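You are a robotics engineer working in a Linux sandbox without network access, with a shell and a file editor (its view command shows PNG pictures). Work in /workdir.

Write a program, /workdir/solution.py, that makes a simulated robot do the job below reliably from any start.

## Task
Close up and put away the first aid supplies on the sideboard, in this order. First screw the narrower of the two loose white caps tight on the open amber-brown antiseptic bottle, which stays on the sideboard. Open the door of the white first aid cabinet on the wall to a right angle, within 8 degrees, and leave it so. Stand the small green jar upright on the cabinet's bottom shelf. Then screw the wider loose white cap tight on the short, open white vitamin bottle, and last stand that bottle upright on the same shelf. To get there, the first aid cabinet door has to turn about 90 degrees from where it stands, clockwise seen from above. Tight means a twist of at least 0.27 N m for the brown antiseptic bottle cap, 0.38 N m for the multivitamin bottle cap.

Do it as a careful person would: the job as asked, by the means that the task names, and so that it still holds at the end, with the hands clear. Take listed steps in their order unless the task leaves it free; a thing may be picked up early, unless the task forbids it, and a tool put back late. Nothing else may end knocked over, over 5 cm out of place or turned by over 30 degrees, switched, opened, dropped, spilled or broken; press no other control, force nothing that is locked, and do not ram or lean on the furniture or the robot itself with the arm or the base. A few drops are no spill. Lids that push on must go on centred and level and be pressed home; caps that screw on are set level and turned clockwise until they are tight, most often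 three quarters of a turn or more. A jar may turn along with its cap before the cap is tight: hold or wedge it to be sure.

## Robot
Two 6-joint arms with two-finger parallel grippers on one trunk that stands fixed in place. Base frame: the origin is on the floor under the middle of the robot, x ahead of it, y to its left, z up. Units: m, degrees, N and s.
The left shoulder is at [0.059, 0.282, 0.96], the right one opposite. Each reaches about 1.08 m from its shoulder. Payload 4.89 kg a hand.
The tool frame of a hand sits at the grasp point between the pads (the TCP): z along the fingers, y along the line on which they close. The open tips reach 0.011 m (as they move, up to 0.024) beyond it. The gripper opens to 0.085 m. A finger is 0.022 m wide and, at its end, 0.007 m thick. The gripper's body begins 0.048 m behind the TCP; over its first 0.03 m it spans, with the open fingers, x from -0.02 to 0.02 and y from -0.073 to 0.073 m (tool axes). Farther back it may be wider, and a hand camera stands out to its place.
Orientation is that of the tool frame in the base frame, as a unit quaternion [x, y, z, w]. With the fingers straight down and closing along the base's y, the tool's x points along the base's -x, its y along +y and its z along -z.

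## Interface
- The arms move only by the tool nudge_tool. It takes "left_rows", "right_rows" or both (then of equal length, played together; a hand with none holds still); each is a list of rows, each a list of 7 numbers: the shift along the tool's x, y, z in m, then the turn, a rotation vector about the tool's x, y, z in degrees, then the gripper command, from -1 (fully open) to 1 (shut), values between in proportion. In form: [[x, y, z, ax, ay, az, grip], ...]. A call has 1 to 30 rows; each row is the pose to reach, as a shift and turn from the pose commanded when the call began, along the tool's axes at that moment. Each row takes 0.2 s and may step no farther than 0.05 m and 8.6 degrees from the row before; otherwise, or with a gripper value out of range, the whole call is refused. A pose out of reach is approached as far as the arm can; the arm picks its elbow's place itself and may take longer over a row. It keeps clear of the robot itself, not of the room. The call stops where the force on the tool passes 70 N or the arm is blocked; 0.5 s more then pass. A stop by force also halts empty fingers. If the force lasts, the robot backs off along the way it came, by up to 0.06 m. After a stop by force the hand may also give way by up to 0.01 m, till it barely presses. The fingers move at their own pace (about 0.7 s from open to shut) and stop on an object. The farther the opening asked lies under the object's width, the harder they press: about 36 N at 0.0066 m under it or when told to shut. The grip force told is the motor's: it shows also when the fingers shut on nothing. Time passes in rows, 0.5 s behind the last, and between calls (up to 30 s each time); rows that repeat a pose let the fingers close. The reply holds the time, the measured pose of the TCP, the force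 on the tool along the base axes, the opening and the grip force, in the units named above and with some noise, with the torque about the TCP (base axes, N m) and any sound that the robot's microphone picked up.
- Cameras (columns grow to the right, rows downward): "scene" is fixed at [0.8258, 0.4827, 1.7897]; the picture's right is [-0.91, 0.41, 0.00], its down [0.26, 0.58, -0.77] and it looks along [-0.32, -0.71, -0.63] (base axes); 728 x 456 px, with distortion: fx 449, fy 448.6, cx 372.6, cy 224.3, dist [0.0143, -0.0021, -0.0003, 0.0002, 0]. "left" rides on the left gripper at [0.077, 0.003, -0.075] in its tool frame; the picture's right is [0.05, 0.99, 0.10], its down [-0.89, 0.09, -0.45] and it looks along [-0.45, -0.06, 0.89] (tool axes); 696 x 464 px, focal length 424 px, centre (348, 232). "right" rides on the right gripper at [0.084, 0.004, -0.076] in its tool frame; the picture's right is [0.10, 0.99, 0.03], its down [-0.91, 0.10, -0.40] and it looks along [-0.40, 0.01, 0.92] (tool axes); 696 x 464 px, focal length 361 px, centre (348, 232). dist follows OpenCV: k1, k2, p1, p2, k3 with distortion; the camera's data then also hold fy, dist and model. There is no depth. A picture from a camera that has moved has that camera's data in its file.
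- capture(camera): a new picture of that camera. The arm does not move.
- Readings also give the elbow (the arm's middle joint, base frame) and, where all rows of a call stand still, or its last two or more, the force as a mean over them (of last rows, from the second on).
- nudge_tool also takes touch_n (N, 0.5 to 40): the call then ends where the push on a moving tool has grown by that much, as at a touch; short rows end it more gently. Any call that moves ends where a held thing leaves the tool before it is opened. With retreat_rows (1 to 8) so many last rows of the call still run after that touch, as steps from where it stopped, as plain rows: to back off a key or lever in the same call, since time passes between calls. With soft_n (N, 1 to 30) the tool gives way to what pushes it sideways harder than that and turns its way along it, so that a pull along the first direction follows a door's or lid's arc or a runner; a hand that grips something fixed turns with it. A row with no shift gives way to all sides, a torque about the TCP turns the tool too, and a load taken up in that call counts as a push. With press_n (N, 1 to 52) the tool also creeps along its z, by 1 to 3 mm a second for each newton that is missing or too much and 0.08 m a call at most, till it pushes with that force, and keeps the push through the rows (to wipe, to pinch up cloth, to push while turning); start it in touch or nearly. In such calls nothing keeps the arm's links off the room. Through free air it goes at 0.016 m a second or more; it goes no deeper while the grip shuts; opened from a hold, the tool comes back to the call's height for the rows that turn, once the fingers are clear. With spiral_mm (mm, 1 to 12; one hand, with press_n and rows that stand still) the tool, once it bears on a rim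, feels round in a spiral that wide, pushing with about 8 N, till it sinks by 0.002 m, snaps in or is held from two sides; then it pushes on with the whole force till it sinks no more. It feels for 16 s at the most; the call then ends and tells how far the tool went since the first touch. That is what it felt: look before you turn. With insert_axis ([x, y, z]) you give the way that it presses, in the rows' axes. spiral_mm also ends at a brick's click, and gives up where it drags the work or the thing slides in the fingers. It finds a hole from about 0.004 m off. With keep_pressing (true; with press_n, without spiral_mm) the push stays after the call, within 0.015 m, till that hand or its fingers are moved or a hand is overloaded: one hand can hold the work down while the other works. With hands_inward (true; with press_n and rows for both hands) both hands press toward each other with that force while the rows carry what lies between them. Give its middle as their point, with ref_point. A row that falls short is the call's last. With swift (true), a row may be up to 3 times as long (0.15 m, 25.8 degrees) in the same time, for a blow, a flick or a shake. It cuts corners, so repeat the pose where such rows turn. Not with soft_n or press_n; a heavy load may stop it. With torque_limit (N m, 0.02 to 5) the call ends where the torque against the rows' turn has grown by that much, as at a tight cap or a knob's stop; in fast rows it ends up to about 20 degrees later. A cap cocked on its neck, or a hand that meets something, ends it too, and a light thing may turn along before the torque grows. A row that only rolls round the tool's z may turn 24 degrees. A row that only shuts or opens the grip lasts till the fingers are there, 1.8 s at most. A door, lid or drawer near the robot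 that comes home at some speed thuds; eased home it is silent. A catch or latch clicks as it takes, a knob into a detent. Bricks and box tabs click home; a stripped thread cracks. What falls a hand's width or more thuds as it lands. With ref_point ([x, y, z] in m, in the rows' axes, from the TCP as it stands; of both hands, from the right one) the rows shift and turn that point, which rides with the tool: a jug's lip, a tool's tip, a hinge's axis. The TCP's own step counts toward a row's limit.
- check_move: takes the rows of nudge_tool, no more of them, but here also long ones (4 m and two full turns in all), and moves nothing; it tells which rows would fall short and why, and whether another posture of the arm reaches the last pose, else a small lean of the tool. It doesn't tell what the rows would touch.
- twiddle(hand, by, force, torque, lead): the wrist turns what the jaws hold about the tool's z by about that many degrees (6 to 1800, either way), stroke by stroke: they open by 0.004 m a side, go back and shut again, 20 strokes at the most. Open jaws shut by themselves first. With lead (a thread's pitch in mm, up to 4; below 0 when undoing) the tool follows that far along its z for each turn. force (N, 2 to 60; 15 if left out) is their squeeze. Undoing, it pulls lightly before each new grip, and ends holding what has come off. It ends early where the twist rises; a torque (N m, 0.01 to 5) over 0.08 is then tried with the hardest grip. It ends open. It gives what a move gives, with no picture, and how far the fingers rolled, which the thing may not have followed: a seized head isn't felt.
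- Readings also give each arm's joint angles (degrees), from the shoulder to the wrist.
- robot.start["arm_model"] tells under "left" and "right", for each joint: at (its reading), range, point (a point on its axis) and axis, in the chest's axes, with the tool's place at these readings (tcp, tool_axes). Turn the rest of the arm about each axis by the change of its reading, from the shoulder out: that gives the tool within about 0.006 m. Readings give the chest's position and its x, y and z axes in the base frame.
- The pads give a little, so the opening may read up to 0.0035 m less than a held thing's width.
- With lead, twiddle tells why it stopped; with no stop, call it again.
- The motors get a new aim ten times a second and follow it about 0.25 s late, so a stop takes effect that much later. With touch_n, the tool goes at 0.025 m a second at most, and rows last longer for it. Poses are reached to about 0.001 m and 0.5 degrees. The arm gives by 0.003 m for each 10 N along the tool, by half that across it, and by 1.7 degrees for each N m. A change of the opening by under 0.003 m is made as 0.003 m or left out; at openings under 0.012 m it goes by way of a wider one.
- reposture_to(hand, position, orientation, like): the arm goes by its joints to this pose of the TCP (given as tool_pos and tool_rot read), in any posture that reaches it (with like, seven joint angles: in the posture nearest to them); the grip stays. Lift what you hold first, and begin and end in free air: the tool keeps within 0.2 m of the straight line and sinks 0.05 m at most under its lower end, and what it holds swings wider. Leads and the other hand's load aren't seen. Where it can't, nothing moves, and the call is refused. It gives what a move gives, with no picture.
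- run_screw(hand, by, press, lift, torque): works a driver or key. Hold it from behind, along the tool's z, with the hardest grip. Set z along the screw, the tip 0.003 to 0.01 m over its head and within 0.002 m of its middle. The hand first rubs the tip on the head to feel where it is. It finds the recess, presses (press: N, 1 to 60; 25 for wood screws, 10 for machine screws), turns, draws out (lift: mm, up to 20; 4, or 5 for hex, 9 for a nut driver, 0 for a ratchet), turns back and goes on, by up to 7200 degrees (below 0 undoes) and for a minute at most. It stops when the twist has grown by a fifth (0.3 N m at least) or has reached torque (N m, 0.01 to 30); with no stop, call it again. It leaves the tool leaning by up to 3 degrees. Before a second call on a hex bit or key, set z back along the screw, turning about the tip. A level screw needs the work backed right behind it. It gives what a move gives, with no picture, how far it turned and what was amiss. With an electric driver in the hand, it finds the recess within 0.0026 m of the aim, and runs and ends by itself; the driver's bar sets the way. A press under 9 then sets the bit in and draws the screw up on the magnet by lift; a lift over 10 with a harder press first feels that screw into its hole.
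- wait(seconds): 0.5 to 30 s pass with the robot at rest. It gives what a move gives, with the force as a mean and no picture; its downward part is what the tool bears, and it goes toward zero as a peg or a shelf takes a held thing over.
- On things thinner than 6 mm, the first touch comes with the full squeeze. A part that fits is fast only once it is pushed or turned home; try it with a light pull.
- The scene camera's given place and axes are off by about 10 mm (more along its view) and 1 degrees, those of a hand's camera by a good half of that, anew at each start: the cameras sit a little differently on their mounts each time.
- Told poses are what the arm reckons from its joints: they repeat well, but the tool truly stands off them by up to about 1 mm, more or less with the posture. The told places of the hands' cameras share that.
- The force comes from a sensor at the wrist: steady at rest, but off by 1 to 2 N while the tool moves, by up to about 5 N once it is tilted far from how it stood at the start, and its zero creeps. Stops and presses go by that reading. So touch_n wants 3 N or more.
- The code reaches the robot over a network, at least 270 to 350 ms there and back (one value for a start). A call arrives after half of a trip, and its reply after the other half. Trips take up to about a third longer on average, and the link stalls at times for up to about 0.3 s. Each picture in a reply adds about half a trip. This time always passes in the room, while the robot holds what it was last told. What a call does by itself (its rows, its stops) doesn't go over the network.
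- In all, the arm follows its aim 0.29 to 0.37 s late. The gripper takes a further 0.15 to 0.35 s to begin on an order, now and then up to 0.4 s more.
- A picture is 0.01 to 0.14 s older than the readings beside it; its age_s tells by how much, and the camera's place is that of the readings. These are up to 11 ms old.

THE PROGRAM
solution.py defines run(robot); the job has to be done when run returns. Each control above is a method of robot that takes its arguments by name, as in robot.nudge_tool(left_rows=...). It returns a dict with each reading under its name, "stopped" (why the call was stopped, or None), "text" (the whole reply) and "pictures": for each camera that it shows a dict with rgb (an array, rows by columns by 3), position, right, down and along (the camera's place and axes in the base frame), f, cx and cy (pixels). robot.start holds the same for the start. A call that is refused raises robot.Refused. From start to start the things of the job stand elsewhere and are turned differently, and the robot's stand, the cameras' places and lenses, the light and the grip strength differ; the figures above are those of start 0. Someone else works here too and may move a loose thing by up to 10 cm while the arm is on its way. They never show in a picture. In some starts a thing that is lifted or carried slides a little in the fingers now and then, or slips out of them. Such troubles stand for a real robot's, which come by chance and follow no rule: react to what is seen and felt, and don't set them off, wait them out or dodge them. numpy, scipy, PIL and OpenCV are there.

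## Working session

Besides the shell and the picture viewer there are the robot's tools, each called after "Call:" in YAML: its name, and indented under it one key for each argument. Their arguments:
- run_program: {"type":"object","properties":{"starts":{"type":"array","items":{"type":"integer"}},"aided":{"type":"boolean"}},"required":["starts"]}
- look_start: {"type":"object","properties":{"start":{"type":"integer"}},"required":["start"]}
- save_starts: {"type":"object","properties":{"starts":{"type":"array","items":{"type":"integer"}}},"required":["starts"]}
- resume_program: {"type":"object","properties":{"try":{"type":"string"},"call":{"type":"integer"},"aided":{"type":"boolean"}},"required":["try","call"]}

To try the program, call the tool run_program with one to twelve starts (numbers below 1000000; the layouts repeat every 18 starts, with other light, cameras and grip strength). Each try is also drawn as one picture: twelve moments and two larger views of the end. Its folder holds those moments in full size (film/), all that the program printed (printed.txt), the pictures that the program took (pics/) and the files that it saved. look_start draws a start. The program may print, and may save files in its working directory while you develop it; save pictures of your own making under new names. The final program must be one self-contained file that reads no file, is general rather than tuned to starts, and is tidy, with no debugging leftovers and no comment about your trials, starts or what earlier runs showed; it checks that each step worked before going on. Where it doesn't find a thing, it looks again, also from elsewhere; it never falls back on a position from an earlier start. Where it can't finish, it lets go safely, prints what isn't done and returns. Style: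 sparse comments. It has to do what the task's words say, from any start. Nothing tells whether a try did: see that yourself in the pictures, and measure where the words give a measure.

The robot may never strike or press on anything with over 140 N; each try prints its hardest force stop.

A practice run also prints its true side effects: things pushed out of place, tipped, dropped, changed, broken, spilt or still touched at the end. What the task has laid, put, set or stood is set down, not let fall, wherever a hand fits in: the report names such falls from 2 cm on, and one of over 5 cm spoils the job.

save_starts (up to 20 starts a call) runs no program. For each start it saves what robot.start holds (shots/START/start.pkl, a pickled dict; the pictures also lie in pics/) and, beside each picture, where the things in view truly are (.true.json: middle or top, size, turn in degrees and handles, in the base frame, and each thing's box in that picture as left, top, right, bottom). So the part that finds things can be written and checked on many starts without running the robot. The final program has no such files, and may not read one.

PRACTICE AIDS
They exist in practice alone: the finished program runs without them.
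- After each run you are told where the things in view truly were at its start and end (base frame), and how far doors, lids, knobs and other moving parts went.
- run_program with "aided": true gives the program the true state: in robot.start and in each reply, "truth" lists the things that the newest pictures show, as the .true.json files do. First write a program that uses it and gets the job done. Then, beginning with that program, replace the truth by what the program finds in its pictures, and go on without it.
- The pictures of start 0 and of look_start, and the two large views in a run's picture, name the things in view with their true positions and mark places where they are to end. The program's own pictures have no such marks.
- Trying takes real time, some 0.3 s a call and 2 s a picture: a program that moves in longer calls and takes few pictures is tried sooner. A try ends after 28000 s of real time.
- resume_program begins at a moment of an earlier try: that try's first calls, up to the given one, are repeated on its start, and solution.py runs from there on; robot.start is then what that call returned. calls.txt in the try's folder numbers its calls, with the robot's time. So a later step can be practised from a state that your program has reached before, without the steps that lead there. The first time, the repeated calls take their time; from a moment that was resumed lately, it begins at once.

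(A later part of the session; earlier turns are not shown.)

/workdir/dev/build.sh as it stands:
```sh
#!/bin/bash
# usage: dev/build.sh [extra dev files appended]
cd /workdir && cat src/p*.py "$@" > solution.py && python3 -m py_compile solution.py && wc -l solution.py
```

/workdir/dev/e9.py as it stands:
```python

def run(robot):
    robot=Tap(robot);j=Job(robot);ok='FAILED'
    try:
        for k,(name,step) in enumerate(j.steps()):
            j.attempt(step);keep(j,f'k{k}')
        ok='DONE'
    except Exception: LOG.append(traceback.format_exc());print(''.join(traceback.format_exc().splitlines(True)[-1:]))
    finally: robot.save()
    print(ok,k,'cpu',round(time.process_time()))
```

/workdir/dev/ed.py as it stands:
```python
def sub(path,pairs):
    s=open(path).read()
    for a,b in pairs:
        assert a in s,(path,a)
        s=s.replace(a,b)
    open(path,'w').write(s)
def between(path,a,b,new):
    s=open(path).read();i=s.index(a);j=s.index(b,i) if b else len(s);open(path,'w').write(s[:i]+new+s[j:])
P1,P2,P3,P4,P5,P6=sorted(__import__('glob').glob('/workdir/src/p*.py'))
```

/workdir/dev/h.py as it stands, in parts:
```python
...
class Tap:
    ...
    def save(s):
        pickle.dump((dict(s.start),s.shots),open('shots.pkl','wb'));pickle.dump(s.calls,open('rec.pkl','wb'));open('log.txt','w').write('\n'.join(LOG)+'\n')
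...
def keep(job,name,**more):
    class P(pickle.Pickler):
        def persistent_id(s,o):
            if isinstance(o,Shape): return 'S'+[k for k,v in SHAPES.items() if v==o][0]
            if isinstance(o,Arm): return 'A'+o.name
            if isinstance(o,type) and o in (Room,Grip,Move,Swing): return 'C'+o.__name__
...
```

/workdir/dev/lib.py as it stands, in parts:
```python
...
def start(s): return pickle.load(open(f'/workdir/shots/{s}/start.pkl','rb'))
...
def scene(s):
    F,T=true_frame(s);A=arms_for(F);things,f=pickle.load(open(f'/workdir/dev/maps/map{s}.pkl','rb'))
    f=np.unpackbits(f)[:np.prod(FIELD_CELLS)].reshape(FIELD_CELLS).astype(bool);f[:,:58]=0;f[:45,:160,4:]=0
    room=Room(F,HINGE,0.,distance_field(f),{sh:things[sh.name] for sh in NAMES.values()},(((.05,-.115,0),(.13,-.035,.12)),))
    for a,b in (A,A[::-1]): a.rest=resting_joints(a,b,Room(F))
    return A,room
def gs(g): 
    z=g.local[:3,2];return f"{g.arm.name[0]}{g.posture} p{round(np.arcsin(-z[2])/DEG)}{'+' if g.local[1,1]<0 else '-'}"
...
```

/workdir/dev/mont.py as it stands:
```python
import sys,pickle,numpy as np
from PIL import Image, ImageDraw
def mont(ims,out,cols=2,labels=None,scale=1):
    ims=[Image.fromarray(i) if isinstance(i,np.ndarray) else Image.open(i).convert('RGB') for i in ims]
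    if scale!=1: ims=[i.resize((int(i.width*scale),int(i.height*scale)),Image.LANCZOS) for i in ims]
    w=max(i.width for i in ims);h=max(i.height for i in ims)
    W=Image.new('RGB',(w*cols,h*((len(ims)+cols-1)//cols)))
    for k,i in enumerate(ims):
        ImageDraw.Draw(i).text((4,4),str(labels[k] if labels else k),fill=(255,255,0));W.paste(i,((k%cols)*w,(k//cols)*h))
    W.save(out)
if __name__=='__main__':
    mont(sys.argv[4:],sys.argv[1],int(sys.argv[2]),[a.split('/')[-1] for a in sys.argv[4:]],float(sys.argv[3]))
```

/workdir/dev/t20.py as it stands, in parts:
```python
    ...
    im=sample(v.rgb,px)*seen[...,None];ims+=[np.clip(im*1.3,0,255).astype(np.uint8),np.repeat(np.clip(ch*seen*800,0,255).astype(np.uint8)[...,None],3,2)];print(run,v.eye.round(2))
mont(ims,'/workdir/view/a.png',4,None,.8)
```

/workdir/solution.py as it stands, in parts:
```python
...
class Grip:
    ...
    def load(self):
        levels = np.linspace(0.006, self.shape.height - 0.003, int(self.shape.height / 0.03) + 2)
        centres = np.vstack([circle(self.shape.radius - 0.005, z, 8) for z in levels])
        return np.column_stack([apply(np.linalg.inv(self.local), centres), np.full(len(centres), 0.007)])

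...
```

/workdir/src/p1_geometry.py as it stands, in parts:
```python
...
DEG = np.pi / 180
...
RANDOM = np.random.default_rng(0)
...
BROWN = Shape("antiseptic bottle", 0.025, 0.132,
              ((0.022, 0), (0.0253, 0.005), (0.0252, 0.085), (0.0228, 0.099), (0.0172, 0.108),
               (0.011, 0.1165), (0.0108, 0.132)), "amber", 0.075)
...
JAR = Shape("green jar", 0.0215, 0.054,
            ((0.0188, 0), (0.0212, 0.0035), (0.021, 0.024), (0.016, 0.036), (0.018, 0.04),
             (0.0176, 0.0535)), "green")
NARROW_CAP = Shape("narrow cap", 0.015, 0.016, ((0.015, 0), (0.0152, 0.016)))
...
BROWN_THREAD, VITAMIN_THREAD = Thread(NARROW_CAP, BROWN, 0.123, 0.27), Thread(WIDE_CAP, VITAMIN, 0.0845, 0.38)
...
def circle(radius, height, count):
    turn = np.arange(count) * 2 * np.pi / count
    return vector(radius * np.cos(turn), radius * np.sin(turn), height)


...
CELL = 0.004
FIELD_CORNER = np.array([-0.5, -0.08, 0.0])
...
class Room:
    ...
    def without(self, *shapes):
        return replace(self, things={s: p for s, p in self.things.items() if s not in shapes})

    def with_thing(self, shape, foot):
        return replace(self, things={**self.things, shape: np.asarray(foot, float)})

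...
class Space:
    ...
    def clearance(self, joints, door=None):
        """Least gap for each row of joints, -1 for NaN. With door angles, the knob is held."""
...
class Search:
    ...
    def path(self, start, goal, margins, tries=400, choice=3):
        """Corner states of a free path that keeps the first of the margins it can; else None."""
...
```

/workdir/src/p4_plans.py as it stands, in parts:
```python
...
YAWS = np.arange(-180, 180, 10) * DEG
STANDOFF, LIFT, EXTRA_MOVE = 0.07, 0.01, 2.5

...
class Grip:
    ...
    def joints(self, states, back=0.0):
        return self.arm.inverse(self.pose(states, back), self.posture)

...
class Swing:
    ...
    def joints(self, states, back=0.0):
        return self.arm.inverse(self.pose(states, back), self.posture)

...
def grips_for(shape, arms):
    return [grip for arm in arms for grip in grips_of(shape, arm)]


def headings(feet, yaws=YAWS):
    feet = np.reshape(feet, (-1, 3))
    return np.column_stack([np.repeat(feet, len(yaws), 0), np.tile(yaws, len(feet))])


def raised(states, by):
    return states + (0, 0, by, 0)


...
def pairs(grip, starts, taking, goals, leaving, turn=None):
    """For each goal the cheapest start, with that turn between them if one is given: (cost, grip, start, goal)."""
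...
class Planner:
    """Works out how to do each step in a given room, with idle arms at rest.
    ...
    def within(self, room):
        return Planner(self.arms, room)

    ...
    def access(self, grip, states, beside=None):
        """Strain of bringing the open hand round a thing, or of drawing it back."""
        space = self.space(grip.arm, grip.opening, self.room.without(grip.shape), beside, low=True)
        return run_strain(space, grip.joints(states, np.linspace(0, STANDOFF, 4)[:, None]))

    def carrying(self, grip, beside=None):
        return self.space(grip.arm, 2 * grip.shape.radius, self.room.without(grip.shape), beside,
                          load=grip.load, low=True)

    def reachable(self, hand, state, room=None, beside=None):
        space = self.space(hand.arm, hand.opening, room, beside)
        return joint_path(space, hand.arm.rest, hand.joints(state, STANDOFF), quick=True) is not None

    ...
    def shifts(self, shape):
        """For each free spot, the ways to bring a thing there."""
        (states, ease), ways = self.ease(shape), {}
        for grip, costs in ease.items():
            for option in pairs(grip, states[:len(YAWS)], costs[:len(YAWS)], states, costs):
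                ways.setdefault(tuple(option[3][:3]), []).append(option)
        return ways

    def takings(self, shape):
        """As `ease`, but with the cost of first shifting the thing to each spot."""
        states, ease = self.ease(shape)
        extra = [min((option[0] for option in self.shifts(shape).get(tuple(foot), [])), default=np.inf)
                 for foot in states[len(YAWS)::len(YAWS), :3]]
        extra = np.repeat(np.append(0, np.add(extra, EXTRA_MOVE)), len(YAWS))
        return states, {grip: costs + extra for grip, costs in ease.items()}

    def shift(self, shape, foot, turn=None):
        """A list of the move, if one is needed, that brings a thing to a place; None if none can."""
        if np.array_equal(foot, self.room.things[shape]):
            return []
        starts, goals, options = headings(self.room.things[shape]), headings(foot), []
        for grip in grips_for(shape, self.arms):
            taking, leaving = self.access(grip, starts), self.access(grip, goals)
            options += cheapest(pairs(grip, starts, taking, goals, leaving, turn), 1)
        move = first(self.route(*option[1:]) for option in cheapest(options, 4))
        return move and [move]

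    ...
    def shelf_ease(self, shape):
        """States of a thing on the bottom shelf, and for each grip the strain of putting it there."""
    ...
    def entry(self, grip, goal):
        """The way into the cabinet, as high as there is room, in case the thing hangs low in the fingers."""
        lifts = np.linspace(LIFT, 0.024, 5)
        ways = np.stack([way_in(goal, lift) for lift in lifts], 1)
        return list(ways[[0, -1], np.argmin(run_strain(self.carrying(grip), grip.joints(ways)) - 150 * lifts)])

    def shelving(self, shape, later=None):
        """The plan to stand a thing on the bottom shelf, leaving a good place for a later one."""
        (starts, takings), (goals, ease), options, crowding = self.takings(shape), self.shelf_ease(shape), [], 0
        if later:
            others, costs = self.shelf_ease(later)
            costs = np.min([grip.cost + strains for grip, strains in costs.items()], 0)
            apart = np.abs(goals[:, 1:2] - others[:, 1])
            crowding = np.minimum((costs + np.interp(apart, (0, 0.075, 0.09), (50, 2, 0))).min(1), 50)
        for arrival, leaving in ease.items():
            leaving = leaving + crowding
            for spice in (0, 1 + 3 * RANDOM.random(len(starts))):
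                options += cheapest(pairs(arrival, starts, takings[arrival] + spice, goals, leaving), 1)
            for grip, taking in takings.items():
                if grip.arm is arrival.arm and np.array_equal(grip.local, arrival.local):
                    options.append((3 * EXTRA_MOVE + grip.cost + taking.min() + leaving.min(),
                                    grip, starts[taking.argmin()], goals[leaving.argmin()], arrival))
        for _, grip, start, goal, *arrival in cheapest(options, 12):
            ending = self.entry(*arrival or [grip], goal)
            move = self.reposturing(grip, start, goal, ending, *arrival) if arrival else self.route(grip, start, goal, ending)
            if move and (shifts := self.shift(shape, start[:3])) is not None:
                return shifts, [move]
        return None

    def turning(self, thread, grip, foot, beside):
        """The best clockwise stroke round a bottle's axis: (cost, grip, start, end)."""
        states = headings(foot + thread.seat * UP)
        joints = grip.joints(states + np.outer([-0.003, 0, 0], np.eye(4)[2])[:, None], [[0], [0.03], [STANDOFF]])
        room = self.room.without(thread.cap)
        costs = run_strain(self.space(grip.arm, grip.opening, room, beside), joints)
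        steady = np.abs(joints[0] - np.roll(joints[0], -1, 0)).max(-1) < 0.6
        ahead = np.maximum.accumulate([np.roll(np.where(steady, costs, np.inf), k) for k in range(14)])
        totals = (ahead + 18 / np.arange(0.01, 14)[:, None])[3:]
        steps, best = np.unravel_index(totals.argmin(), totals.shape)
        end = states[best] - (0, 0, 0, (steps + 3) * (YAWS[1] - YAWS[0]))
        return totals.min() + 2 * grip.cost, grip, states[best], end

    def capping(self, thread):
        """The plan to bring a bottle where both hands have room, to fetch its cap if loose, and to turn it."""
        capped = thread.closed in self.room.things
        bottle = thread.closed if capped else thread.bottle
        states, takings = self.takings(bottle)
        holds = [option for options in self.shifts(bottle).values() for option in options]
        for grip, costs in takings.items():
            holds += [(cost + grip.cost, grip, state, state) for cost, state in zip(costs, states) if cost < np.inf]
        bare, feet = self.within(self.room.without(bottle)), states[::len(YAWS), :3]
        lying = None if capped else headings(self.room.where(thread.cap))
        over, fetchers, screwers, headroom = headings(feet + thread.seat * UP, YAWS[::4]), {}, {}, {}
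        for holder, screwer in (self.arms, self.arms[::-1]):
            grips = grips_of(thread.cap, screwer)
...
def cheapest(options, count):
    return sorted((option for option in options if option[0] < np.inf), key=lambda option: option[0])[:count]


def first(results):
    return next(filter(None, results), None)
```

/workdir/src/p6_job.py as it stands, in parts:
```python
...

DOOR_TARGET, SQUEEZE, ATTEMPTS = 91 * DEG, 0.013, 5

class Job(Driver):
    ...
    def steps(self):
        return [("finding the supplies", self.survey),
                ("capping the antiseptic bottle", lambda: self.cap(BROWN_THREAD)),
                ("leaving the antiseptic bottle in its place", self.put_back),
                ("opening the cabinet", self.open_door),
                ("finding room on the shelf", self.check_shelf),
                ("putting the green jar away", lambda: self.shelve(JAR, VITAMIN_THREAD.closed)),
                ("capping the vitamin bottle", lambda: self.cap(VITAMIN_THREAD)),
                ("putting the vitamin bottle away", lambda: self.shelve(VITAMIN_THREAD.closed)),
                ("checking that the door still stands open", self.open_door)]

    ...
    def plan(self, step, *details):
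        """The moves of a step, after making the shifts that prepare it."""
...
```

```bash
cd /workdir && cat > dev/t21.py <<'E'
from lib import *
import lib
s=10
A,room=scene(s);room=room.with_thing(BROWN_THREAD.closed,room.things[BROWN]).without(BROWN,NARROW_CAP);P=Planner(A,replace(room,door=91*DEG))
st=headings(room.things[JAR])
for g in grips_for(JAR,A):
    c=P.access(g,st)
    if np.isfinite(c).any(): print(gs(g),[(round(s_[3]/DEG),round(x,1),int(P.reachable(g,s_)),round(1e3*float(P.carrying(g).clearance(g.joints(raised(s_,LIFT)))))) for s_,x in zip(st,c) if x<99])
print([(a.rest/DEG).round() for a in A])
f=room.clutter<0;h=(f*np.arange(f.shape[2])).max(2)
im=cv2.applyColorMap((h*4).astype(np.uint8),cv2.COLORMAP_TURBO);im=cv2.resize(im,None,fx=3,fy=3,interpolation=cv2.INTER_NEAREST)
for sh,ft in room.things.items(): cv2.circle(im,tuple(int(x) for x in((ft-FIELD_CORNER)/CELL*3)[1::-1]),int(sh.radius/CELL*3),(255,255,255),1)
cv2.imwrite('/workdir/view/a.png',im[::-1,::-1])
E
python3 dev/t21.py
```

```text
l(1, 1) p48- [(-80, np.float64(2.3), 0, 19), (-70, np.float64(1.3), 0, 30)]
l(1, 1) p60+ [(-120, np.float64(2.8), 0, 5), (-110, np.float64(0.5), 0, 12), (-100, np.float64(0.0), 0, 16), (-90, np.float64(0.0), 0, 20), (-80, np.float64(0.2), 0, 23), (-70, np.float64(1.2), 0, 28), (30, np.float64(1.6), 0, 14)]
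l(-1, 1) p48- [(-20, np.float64(0.2), 0, 27)]
[array([110., -30., 100.,  70.,  90.,   0.]), array([ 60., -45., 100.,  55.,  90.,   0.])]
```

View /workdir/view/a.png

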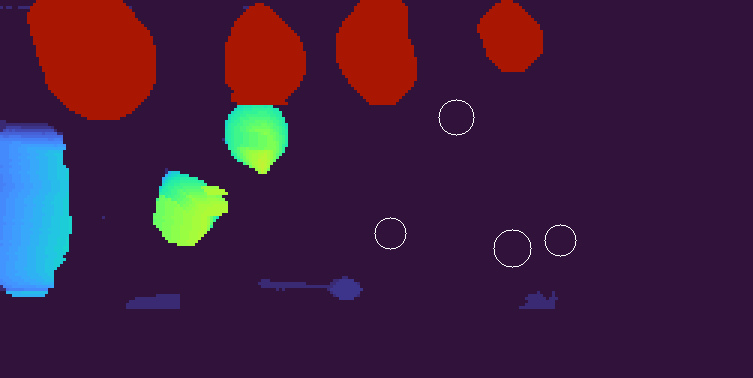

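```bash
cd /workdir && python3 - <<'E'
import sys;sys.path.insert(0,'dev')
from ed import *
between(P4,"    def takings(self, shape):","    def shift(self, shape, foot",'''    def takings(self, shape, mover):
        """As `ease`, but with what it costs the planner `mover` to shift the thing to each spot first."""
        states, ease = self.ease(shape)
        extra = [min((option[0] for option in mover.shifts(shape).get(tuple(foot), [])), default=np.inf)
                 for foot in states[len(YAWS)::len(YAWS), :3]]
        extra = np.repeat(np.append(0, np.add(extra, EXTRA_MOVE)), len(YAWS))
        return states, {grip: costs + extra for grip, costs in ease.items()}

''')
between(P4,"    def shelving(self","    def turning(self",'''    def shelving(self, shape, later=None, mover=None):
        """The plan to stand a thing on the bottom shelf, leaving a good place for a later one."""
        mover, options, crowding = mover or self, [], 0
        (starts, takings), (goals, ease) = self.takings(shape, mover), self.shelf_ease(shape)
        if later:
            others, costs = self.shelf_ease(later)
            costs = np.min([grip.cost + strains for grip, strains in costs.items()], 0)
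            apart = np.abs(goals[:, 1:2] - others[:, 1])
            crowding = np.minimum((costs + np.interp(apart, (0, 0.075, 0.09), (50, 2, 0))).min(1), 50)
        for (arrival, leaving), variety in itertools.product(ease.items(), (0, 1, 1, 2)):
            leaving, spice = leaving + crowding, variety * (1 + 3 * RANDOM.random(len(starts)))
            options += cheapest(pairs(arrival, starts, takings[arrival] + spice, goals, leaving), 1)
            for grip, taking in takings.items():
                if grip.arm is arrival.arm and np.array_equal(grip.local, arrival.local):
                    options.append((3 * EXTRA_MOVE + grip.cost + (taking + spice).min() + leaving.min(),
                                    grip, starts[(taking + spice).argmin()], goals[leaving.argmin()], arrival))
        for _, grip, start, goal, *arrival in cheapest(options, 16):
            ending = self.entry(*arrival or [grip], goal)
            move = (self.reposturing if arrival else self.route)(grip, start, goal, ending, *arrival)
            if move and (shifts := mover.shift(shape, start[:3])) is not None:
                return shifts, [move]
        return None

    def staging(self, shape, later):
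        """The plan for the shelf with its shifts made now, before the open door is in their way."""
        return self.within(replace(self.room, door=DOOR_TARGET)).shelving(shape, later, self)

''')
sub(P4,[("self.takings(bottle)","self.takings(bottle, self)"),("STANDOFF, LIFT, EXTRA_MOVE = 0.07, 0.01, 2.5","STANDOFF, LIFT, EXTRA_MOVE, DOOR_TARGET = 0.07, 0.01, 2.5, 91 * DEG")])
sub(P6,[("DOOR_TARGET, SQUEEZE, ATTEMPTS = 91 * DEG, 0.013, 5","SQUEEZE, ATTEMPTS = 0.013, 5"),
('''                ("opening the cabinet"''','''                ("getting the jar within reach", lambda: self.plan(Planner.staging, JAR, VITAMIN_THREAD.closed)),
                ("opening the cabinet"''')])
E
dev/build.sh dev/h.py dev/e9.py; cd dev; (timeout 500 python3 t17.py 0 > /tmp/o6 2>&1 & timeout 500 python3 t17.py 10 > /tmp/o10 2>&1; wait); cat /tmp/o6 /tmp/o10 | grep -v look | cut -c1-220
```

```text
2006 solution.py
== 0
 plan S:r(-1, 1) p12+ y30>10 [-0.26  0.28] d0.11 n2 z0.01 | l(1, 1) p28- y-10>-10 [-0.26  0.28] d0.00 n0 z0.00 | r(1, 1) p90- y-20>-20 [-0.26  0.28] d0.10 n4 z0.19 | r(1, 1) p90- y50>-70 [-0.26  0.28] d0.00 n0 z0.00
 plan r(-1, 1) p12+ y10>30 [-0.17  0.35] d0.11 n2 z0.01
 plan r(1, 1) p37- y0>0 [-0.09  0.26] d0.25 n4 z0.36
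  swing right (-1, -1) False [[0.0, -49.0], [91.0, 56.0]]
 plan r(-1, 1) p21+ y10>0 [-0.09  0.25] d0.26 n4 z0.36
 plan l(-1, 1) p8+ y-30>-20 [-0.3   0.31] d0.20 n4 z0.04 | r(1, 1) p90- y-140>-140 [-0.3   0.31] d0.12 n3 z0.15 | r(1, 1) p90- y40>-80 [-0.3   0.31] d0.00 n0 z0.00
 plan r(-1, 1) p15+ y0>6 [-0.09  0.17] d0.26 n3 z0.35
0 cpu 89 sim 491 137
== 10
 plan S:l(1, 1) p28- y0>-20 [-0.28  0.1 ] d0.25 n4 z0.04 | r(-1, 1) p12+ y20>20 [-0.28  0.1 ] d0.00 n0 z0.00 | l(1, 1) p80- y0>-20 [-0.28  0.1 ] d0.12 n4 z0.19 | l(1, 1) p90- y80>-50 [-0.28  0.1 ] d0.00 n0 z0.00
 plan l(1, 1) p28- y-20>0 [-0.15  0.32] d0.25 n6 z0.08
 plan S:l(1, 1) p48- y110>80 [-0.21  0.22] d0.21 n4 z0.02 | l(1, 1) p37- y80>0 [-0.09  0.15] d0.13 n3 z0.36
  swing left (1, 1) False [[0.0, 0.0], [57.0, 42.0]]
  swing right (1, 1) True [[57.0, -56.0], [91.0, -35.0]]
 plan l(1, 1) p37- y80>0 [-0.09  0.15] d0.13 n3 z0.36
 plan r(-1, 1) p8+ y10>20 [-0.38  0.04] d0.21 n5 z0.03 | l(-1, 1) p70- y40>-10 [-0.38  0.04] d0.15 n3 z0.15 | l(1, 1) p90- y80>-40 [-0.38  0.04] d0.00 n0 z0.00
 plan l(1, 1) p28- y-30>24 [-0.09  0.25] d0.36 n3 z0.35
10 cpu 106 sim 614 173
```

Call:
run_program:
  starts: [6,10,11,12,13,14,15,16,17,0,2]
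  aided: true

```text
start 6: the program ran to its end; ended at 84 s after 25 calls; force stops 0; side effects: none; picture: runs/023_start6/film.png
truly, at the start (base frame, m): brown antiseptic bottle middle [0.718, 0.515, 0.873], turned -124.0 degrees; first aid cabinet door middle [0.661, 0.541, 1.357], turned to 0.0 degrees (shut 0.0, open 105.0); green balm jar middle [0.482, 0.54, 0.832], turned 129.0 degrees; multivitamin bottle middle [0.5, 0.364, 0.855], turned 74.0 degrees
truly, at the end (base frame, m): brown antiseptic bottle middle [0.718, 0.515, 0.873], turned -124.0 degrees; first aid cabinet door middle [0.661, 0.541, 1.357], turned to 0.0 degrees (shut 0.0, open 105.0); green balm jar middle [0.482, 0.54, 0.832], turned 129.0 degrees; multivitamin bottle middle [0.5, 0.364, 0.855], turned 74.0 degrees
truly, parts that move: first aid cabinet door turns from 0 (shut) to 105 (open) degrees: 0 at the start, 0 to 0 on the way, 0 at the end; kitchen scale tare button slides from 0 (shut) to 2 (open) mm: -0 at the start, -0 to -0 on the way, -0 at the end; surface cleaner bottle trigger turns from 0 (shut) to 20 (open) degrees: -0 at the start, -0 to -0 on the way, -0 at the end
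_pickle.PicklingError: Can't pickle <class '<run_path>.Thread'>: import of module '<run_path>' failed

FAILED 0 cpu 13

start 10: the program ran to its end; ended at 87 s after 25 calls; force stops 0; side effects: none; picture: runs/023_start10/film.png
truly, at the start (base frame, m): brown antiseptic bottle middle [0.574, 0.656, 0.874], turned -99.0 degrees; first aid cabinet door middle [0.63, 0.618, 1.357], turned to 0.0 degrees (shut 0.0, open 105.0); green balm jar middle [0.402, 0.61, 0.833], turned 143.0 degrees; multivitamin bottle middle [0.503, 0.48, 0.856], turned 45.0 degrees
truly, at the end (base frame, m): brown antiseptic bottle middle [0.574, 0.656, 0.874], turned -99.0 degrees; first aid cabinet door middle [0.63, 0.618, 1.357], turned to 0.0 degrees (shut 0.0, open 105.0); green balm jar middle [0.402, 0.61, 0.833], turned 143.0 degrees; multivitamin bottle middle [0.503, 0.48, 0.856], turned 45.0 degrees
truly, parts that move: first aid cabinet door turns from 0 (shut) to 105 (open) degrees: 0 at the start, 0 to 0 on the way, 0 at the end; kitchen scale tare button slides from 0 (shut) to 2 (open) mm: -0 at the start, -0 to -0 on the way, -0 at the end; surface cleaner bottle trigger turns from 0 (shut) to 20 (open) degrees: -0 at the start, -0 to -0 on the way, -0 at the end
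_pickle.PicklingError: Can't pickle <class '<run_path>.Thread'>: import of module '<run_path>' failed

FAILED 0 cpu 12

start 11: the program ran to its end; ended at 69 s after 23 calls; force stops 0; side effects: none; picture: runs/023_start11/film.png
truly, at the start (base frame, m): brown antiseptic bottle middle [0.805, 0.063, 0.859], turned -22.0 degrees; first aid cabinet door middle [0.815, -0.075, 1.343], turned to 0.0 degrees (shut 0.0, open 105.0); green balm jar middle [0.68, 0.047, 0.818], turned 82.0 degrees; multivitamin bottle middle [0.71, -0.073, 0.841], turned -47.0 degrees
truly, at the end (base frame, m): brown antiseptic bottle middle [0.805, 0.063, 0.859], turned -22.0 degrees; first aid cabinet door middle [0.815, -0.075, 1.343], turned to 0.0 degrees (shut 0.0, open 105.0); green balm jar middle [0.68, 0.047, 0.818], turned 82.0 degrees; multivitamin bottle middle [0.71, -0.073, 0.841], turned -47.0 degrees
truly, parts that move: first aid cabinet door turns from 0 (shut) to 105 (open) degrees: 0 at the start, 0 to 0 on the way, 0 at the end; kitchen scale tare button slides from 0 (shut) to 2 (open) mm: -0 at the start, -0 to -0 on the way, -0 at the end; surface cleaner bottle trigger turns from 0 (shut) to 20 (open) degrees: -0 at the start, -0 to -0 on the way, -0 at the end
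_pickle.PicklingError: Can't pickle <class '<run_path>.Thread'>: import of module '<run_path>' failed

FAILED 0 cpu 12

start 12: the program ran to its end; ended at 64 s after 22 calls; force stops 0; side effects: none; picture: runs/023_start12/film.png
truly, at the start (base frame, m): brown antiseptic bottle middle [0.825, 0.081, 0.865], turned 75.0 degrees; first aid cabinet door middle [0.833, -0.114, 1.349], turned to 0.0 degrees (shut 0.0, open 105.0); green balm jar middle [0.699, 0.028, 0.824], turned 79.0 degrees; multivitamin bottle middle [0.618, 0.061, 0.847], turned 21.0 degrees
truly, at the end (base frame, m): brown antiseptic bottle middle [0.825, 0.081, 0.865], turned 75.0 degrees; first aid cabinet door middle [0.833, -0.114, 1.349], turned to 0.0 degrees (shut 0.0, open 105.0); green balm jar middle [0.699, 0.028, 0.824], turned 79.0 degrees; multivitamin bottle middle [0.618, 0.061, 0.847], turned 21.0 degrees
truly, parts that move: first aid cabinet door turns from 0 (shut) to 105 (open) degrees: 0 at the start, 0 to 0 on the way, 0 at the end; kitchen scale tare button slides from 0 (shut) to 2 (open) mm: -0 at the start, -0 to -0 on the way, -0 at the end; surface cleaner bottle trigger turns from 0 (shut) to 20 (open) degrees: -0 at the start, -0 to -0 on the way, -0 at the end
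_pickle.PicklingError: Can't pickle <class '<run_path>.Thread'>: import of module '<run_path>' failed

FAILED 0 cpu 12

start 13: the program ran to its end; ended at 65 s after 22 calls; force stops 0; side effects: none; picture: runs/023_start13/film.png
truly, at the start (base frame, m): brown antiseptic bottle middle [0.818, 0.018, 0.871], turned -98.0 degrees; first aid cabinet door middle [0.851, -0.1, 1.354], turned to 0.0 degrees (shut 0.0, open 105.0); green balm jar middle [0.723, 0.023, 0.83], turned 100.0 degrees; multivitamin bottle middle [0.636, -0.104, 0.853], turned -142.0 degrees
truly, at the end (base frame, m): brown antiseptic bottle middle [0.818, 0.018, 0.871], turned -98.0 degrees; first aid cabinet door middle [0.851, -0.1, 1.354], turned to 0.0 degrees (shut 0.0, open 105.0); green balm jar middle [0.723, 0.023, 0.83], turned 100.0 degrees; multivitamin bottle middle [0.636, -0.104, 0.853], turned -142.0 degrees
truly, parts that move: first aid cabinet door turns from 0 (shut) to 105 (open) degrees: 0 at the start, 0 to 0 on the way, 0 at the end; kitchen scale tare button slides from 0 (shut) to 2 (open) mm: -0 at the start, -0 to -0 on the way, -0 at the end; surface cleaner bottle trigger turns from 0 (shut) to 20 (open) degrees: -0 at the start, -0 to -0 on the way, -0 at the end
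_pickle.PicklingError: Can't pickle <class '<run_path>.Thread'>: import of module '<run_path>' failed

FAILED 0 cpu 12

start 14: the program ran to its end; ended at 66 s after 23 calls; force stops 0; side effects: none; picture: runs/023_start14/film.png
truly, at the start (base frame, m): brown antiseptic bottle middle [0.829, 0.068, 0.862], turned -175.0 degrees; first aid cabinet door middle [0.817, -0.148, 1.345], turned to 0.0 degrees (shut 0.0, open 105.0); green balm jar middle [0.685, 0.0, 0.821], turned 76.0 degrees; multivitamin bottle middle [0.64, -0.147, 0.844], turned -38.0 degrees
truly, at the end (base frame, m): brown antiseptic bottle middle [0.829, 0.068, 0.862], turned -175.0 degrees; first aid cabinet door middle [0.817, -0.148, 1.345], turned to 0.0 degrees (shut 0.0, open 105.0); green balm jar middle [0.685, 0.0, 0.821], turned 76.0 degrees; multivitamin bottle middle [0.64, -0.147, 0.844], turned -38.0 degrees
truly, parts that move: first aid cabinet door turns from 0 (shut) to 105 (open) degrees: 0 at the start, 0 to 0 on the way, 0 at the end; kitchen scale tare button slides from 0 (shut) to 2 (open) mm: -0 at the start, -0 to -0 on the way, -0 at the end; surface cleaner bottle trigger turns from 0 (shut) to 20 (open) degrees: -0 at the start, -0 to -0 on the way, -0 at the end
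_pickle.PicklingError: Can't pickle <class '<run_path>.Thread'>: import of module '<run_path>' failed

FAILED 0 cpu 12

start 15: the program ran to its end; ended at 65 s after 22 calls; force stops 0; side effects: none; picture: runs/023_start15/film.png
truly, at the start (base frame, m): brown antiseptic bottle middle [0.823, 0.173, 0.872], turned -75.0 degrees; first aid cabinet door middle [0.89, -0.069, 1.356], turned to 0.0 degrees (shut 0.0, open 105.0); green balm jar middle [0.738, 0.088, 0.831], turned 72.0 degrees; multivitamin bottle middle [0.684, -0.217, 0.854], turned -14.0 degrees
truly, at the end (base frame, m): brown antiseptic bottle middle [0.823, 0.173, 0.872], turned -75.0 degrees; first aid cabinet door middle [0.89, -0.069, 1.356], turned to 0.0 degrees (shut 0.0, open 105.0); green balm jar middle [0.738, 0.088, 0.831], turned 72.0 degrees; multivitamin bottle middle [0.684, -0.217, 0.854], turned -14.0 degrees
truly, parts that move: first aid cabinet door turns from 0 (shut) to 105 (open) degrees: 0 at the start, 0 to 0 on the way, 0 at the end; kitchen scale tare button slides from 0 (shut) to 2 (open) mm: -0 at the start, -0 to -0 on the way, -0 at the end; surface cleaner bottle trigger turns from 0 (shut) to 20 (open) degrees: -0 at the start, -0 to -0 on the way, -0 at the end
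_pickle.PicklingError: Can't pickle <class '<run_path>.Thread'>: import of module '<run_path>' failed

FAILED 0 cpu 11

start 16: the program ran to its end; ended at 61 s after 22 calls; force stops 0; side effects: none; picture: runs/023_start16/film.png
truly, at the start (base frame, m): brown antiseptic bottle middle [0.82, 0.174, 0.861], turned 102.0 degrees; first aid cabinet door middle [0.827, -0.061, 1.345], turned to 0.0 degrees (shut 0.0, open 105.0); green balm jar middle [0.671, 0.061, 0.82], turned 90.0 degrees; multivitamin bottle middle [0.713, -0.265, 0.843], turned 134.0 degrees
truly, at the end (base frame, m): brown antiseptic bottle middle [0.82, 0.174, 0.861], turned 102.0 degrees; first aid cabinet door middle [0.827, -0.061, 1.345], turned to 0.0 degrees (shut 0.0, open 105.0); green balm jar middle [0.671, 0.061, 0.82], turned 90.0 degrees; multivitamin bottle middle [0.713, -0.265, 0.843], turned 134.0 degrees
truly, parts that move: first aid cabinet door turns from 0 (shut) to 105 (open) degrees: 0 at the start, 0 to 0 on the way, 0 at the end; kitchen scale tare button slides from 0 (shut) to 2 (open) mm: -0 at the start, -0 to -0 on the way, -0 at the end; surface cleaner bottle trigger turns from 0 (shut) to 20 (open) degrees: -0 at the start, -0 to -0 on the way, -0 at the end
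_pickle.PicklingError: Can't pickle <class '<run_path>.Thread'>: import of module '<run_path>' failed

FAILED 0 cpu 12

start 17: the program ran to its end; ended at 69 s after 23 calls; force stops 0; side effects: none; picture: runs/023_start17/film.png
truly, at the start (base frame, m): brown antiseptic bottle middle [0.914, -0.272, 0.87], turned -56.0 degrees; first aid cabinet door middle [0.85, -0.126, 1.354], turned to 0.0 degrees (shut 0.0, open 105.0); green balm jar middle [0.705, 0.036, 0.829], turned 89.0 degrees; multivitamin bottle middle [0.678, -0.044, 0.852], turned 74.0 degrees
truly, at the end (base frame, m): brown antiseptic bottle middle [0.914, -0.272, 0.87], turned -56.0 degrees; first aid cabinet door middle [0.85, -0.126, 1.354], turned to 0.0 degrees (shut 0.0, open 105.0); green balm jar middle [0.705, 0.036, 0.829], turned 89.0 degrees; multivitamin bottle middle [0.678, -0.044, 0.852], turned 74.0 degrees
truly, parts that move: first aid cabinet door turns from 0 (shut) to 105 (open) degrees: 0 at the start, 0 to 0 on the way, 0 at the end; kitchen scale tare button slides from 0 (shut) to 2 (open) mm: -0 at the start, -0 to -0 on the way, -0 at the end; surface cleaner bottle trigger turns from 0 (shut) to 20 (open) degrees: -0 at the start, -0 to -0 on the way, -0 at the end
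_pickle.PicklingError: Can't pickle <class '<run_path>.Thread'>: import of module '<run_path>' failed

FAILED 0 cpu 12

start 0: the program ran to its end; ended at 78 s after 24 calls; force stops 0; side effects: none; picture: runs/023_start0/film.png
truly, at the start (base frame, m): brown antiseptic bottle middle [0.723, -0.474, 0.866], turned -115.0 degrees; first aid cabinet door middle [0.687, -0.572, 1.35], turned to 0.0 degrees (shut 0.0, open 105.0); green balm jar middle [0.66, -0.35, 0.825], turned 37.0 degrees; multivitamin bottle middle [0.433, -0.542, 0.848], turned -169.0 degrees
truly, at the end (base frame, m): brown antiseptic bottle middle [0.723, -0.474, 0.866], turned -115.0 degrees; first aid cabinet door middle [0.687, -0.572, 1.35], turned to 0.0 degrees (shut 0.0, open 105.0); green balm jar middle [0.66, -0.35, 0.825], turned 37.0 degrees; multivitamin bottle middle [0.433, -0.542, 0.848], turned -169.0 degrees
truly, parts that move: first aid cabinet door turns from 0 (shut) to 105 (open) degrees: 0 at the start, 0 to 0 on the way, 0 at the end; surface cleaner bottle trigger turns from 0 (shut) to 20 (open) degrees: -0 at the start, -0 to -0 on the way, -0 at the end
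_pickle.PicklingError: Can't pickle <class '<run_path>.Thread'>: import of module '<run_path>' failed

FAILED 0 cpu 13

start 2: the program ran to its end; ended at 62 s after 22 calls; force stops 0; side effects: none; picture: runs/023_start2/film.png
truly, at the start (base frame, m): brown antiseptic bottle middle [0.819, 0.036, 0.862], turned -31.0 degrees; first aid cabinet door middle [0.881, -0.125, 1.345], turned to 0.0 degrees (shut 0.0, open 105.0); green balm jar middle [0.727, 0.06, 0.821], turned 96.0 degrees; multivitamin bottle middle [0.642, -0.261, 0.844], turned -15.0 degrees
truly, at the end (base frame, m): brown antiseptic bottle middle [0.819, 0.036, 0.862], turned -31.0 degrees; first aid cabinet door middle [0.881, -0.125, 1.345], turned to 0.0 degrees (shut 0.0, open 105.0); green balm jar middle [0.727, 0.06, 0.821], turned 96.0 degrees; multivitamin bottle middle [0.642, -0.261, 0.844], turned -15.0 degrees
truly, parts that move: first aid cabinet door turns from 0 (shut) to 105 (open) degrees: 0 at the start, 0 to 0 on the way, 0 at the end; kitchen scale tare button slides from 0 (shut) to 2 (open) mm: -0 at the start, -0 to -0 on the way, -0 at the end; surface cleaner bottle trigger turns from 0 (shut) to 20 (open) degrees: -0 at the start, -0 to -0 on the way, -0 at the end
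_pickle.PicklingError: Can't pickle <class '<run_path>.Thread'>: import of module '<run_path>' failed

FAILED 0 cpu 12
```

```bash
cd /workdir && rm -rf runs/023_* && python3 - <<'E'
import sys;sys.path.insert(0,'dev')
from ed import *
sub('dev/h.py',[("            if isinstance(o,Arm)","            if isinstance(o,Thread): return 'CBROWN_THREAD' if o==BROWN_THREAD else 'CVITAMIN_THREAD'\n            if isinstance(o,Arm)")])
E
dev/build.sh dev/h.py dev/e9.py; cd /tmp && python3 - <<'E'
import runpy,pickle,sys
g=runpy.run_path('/workdir/solution.py')
class R:
    start=pickle.load(open('/workdir/shots/0/start.pkl','rb'));Refused=KeyError
j=g['Job'](g['Tap'](R()));j.tight.add(g['BROWN_THREAD']);j.shelved[g['VITAMIN_THREAD'].closed]=1;g['keep'](j,'x');g['restore'](j,'x.pkl');j.robot.save();print(g['BROWN_THREAD'] in j.tight)
E
```

```text
2007 solution.py
True
```

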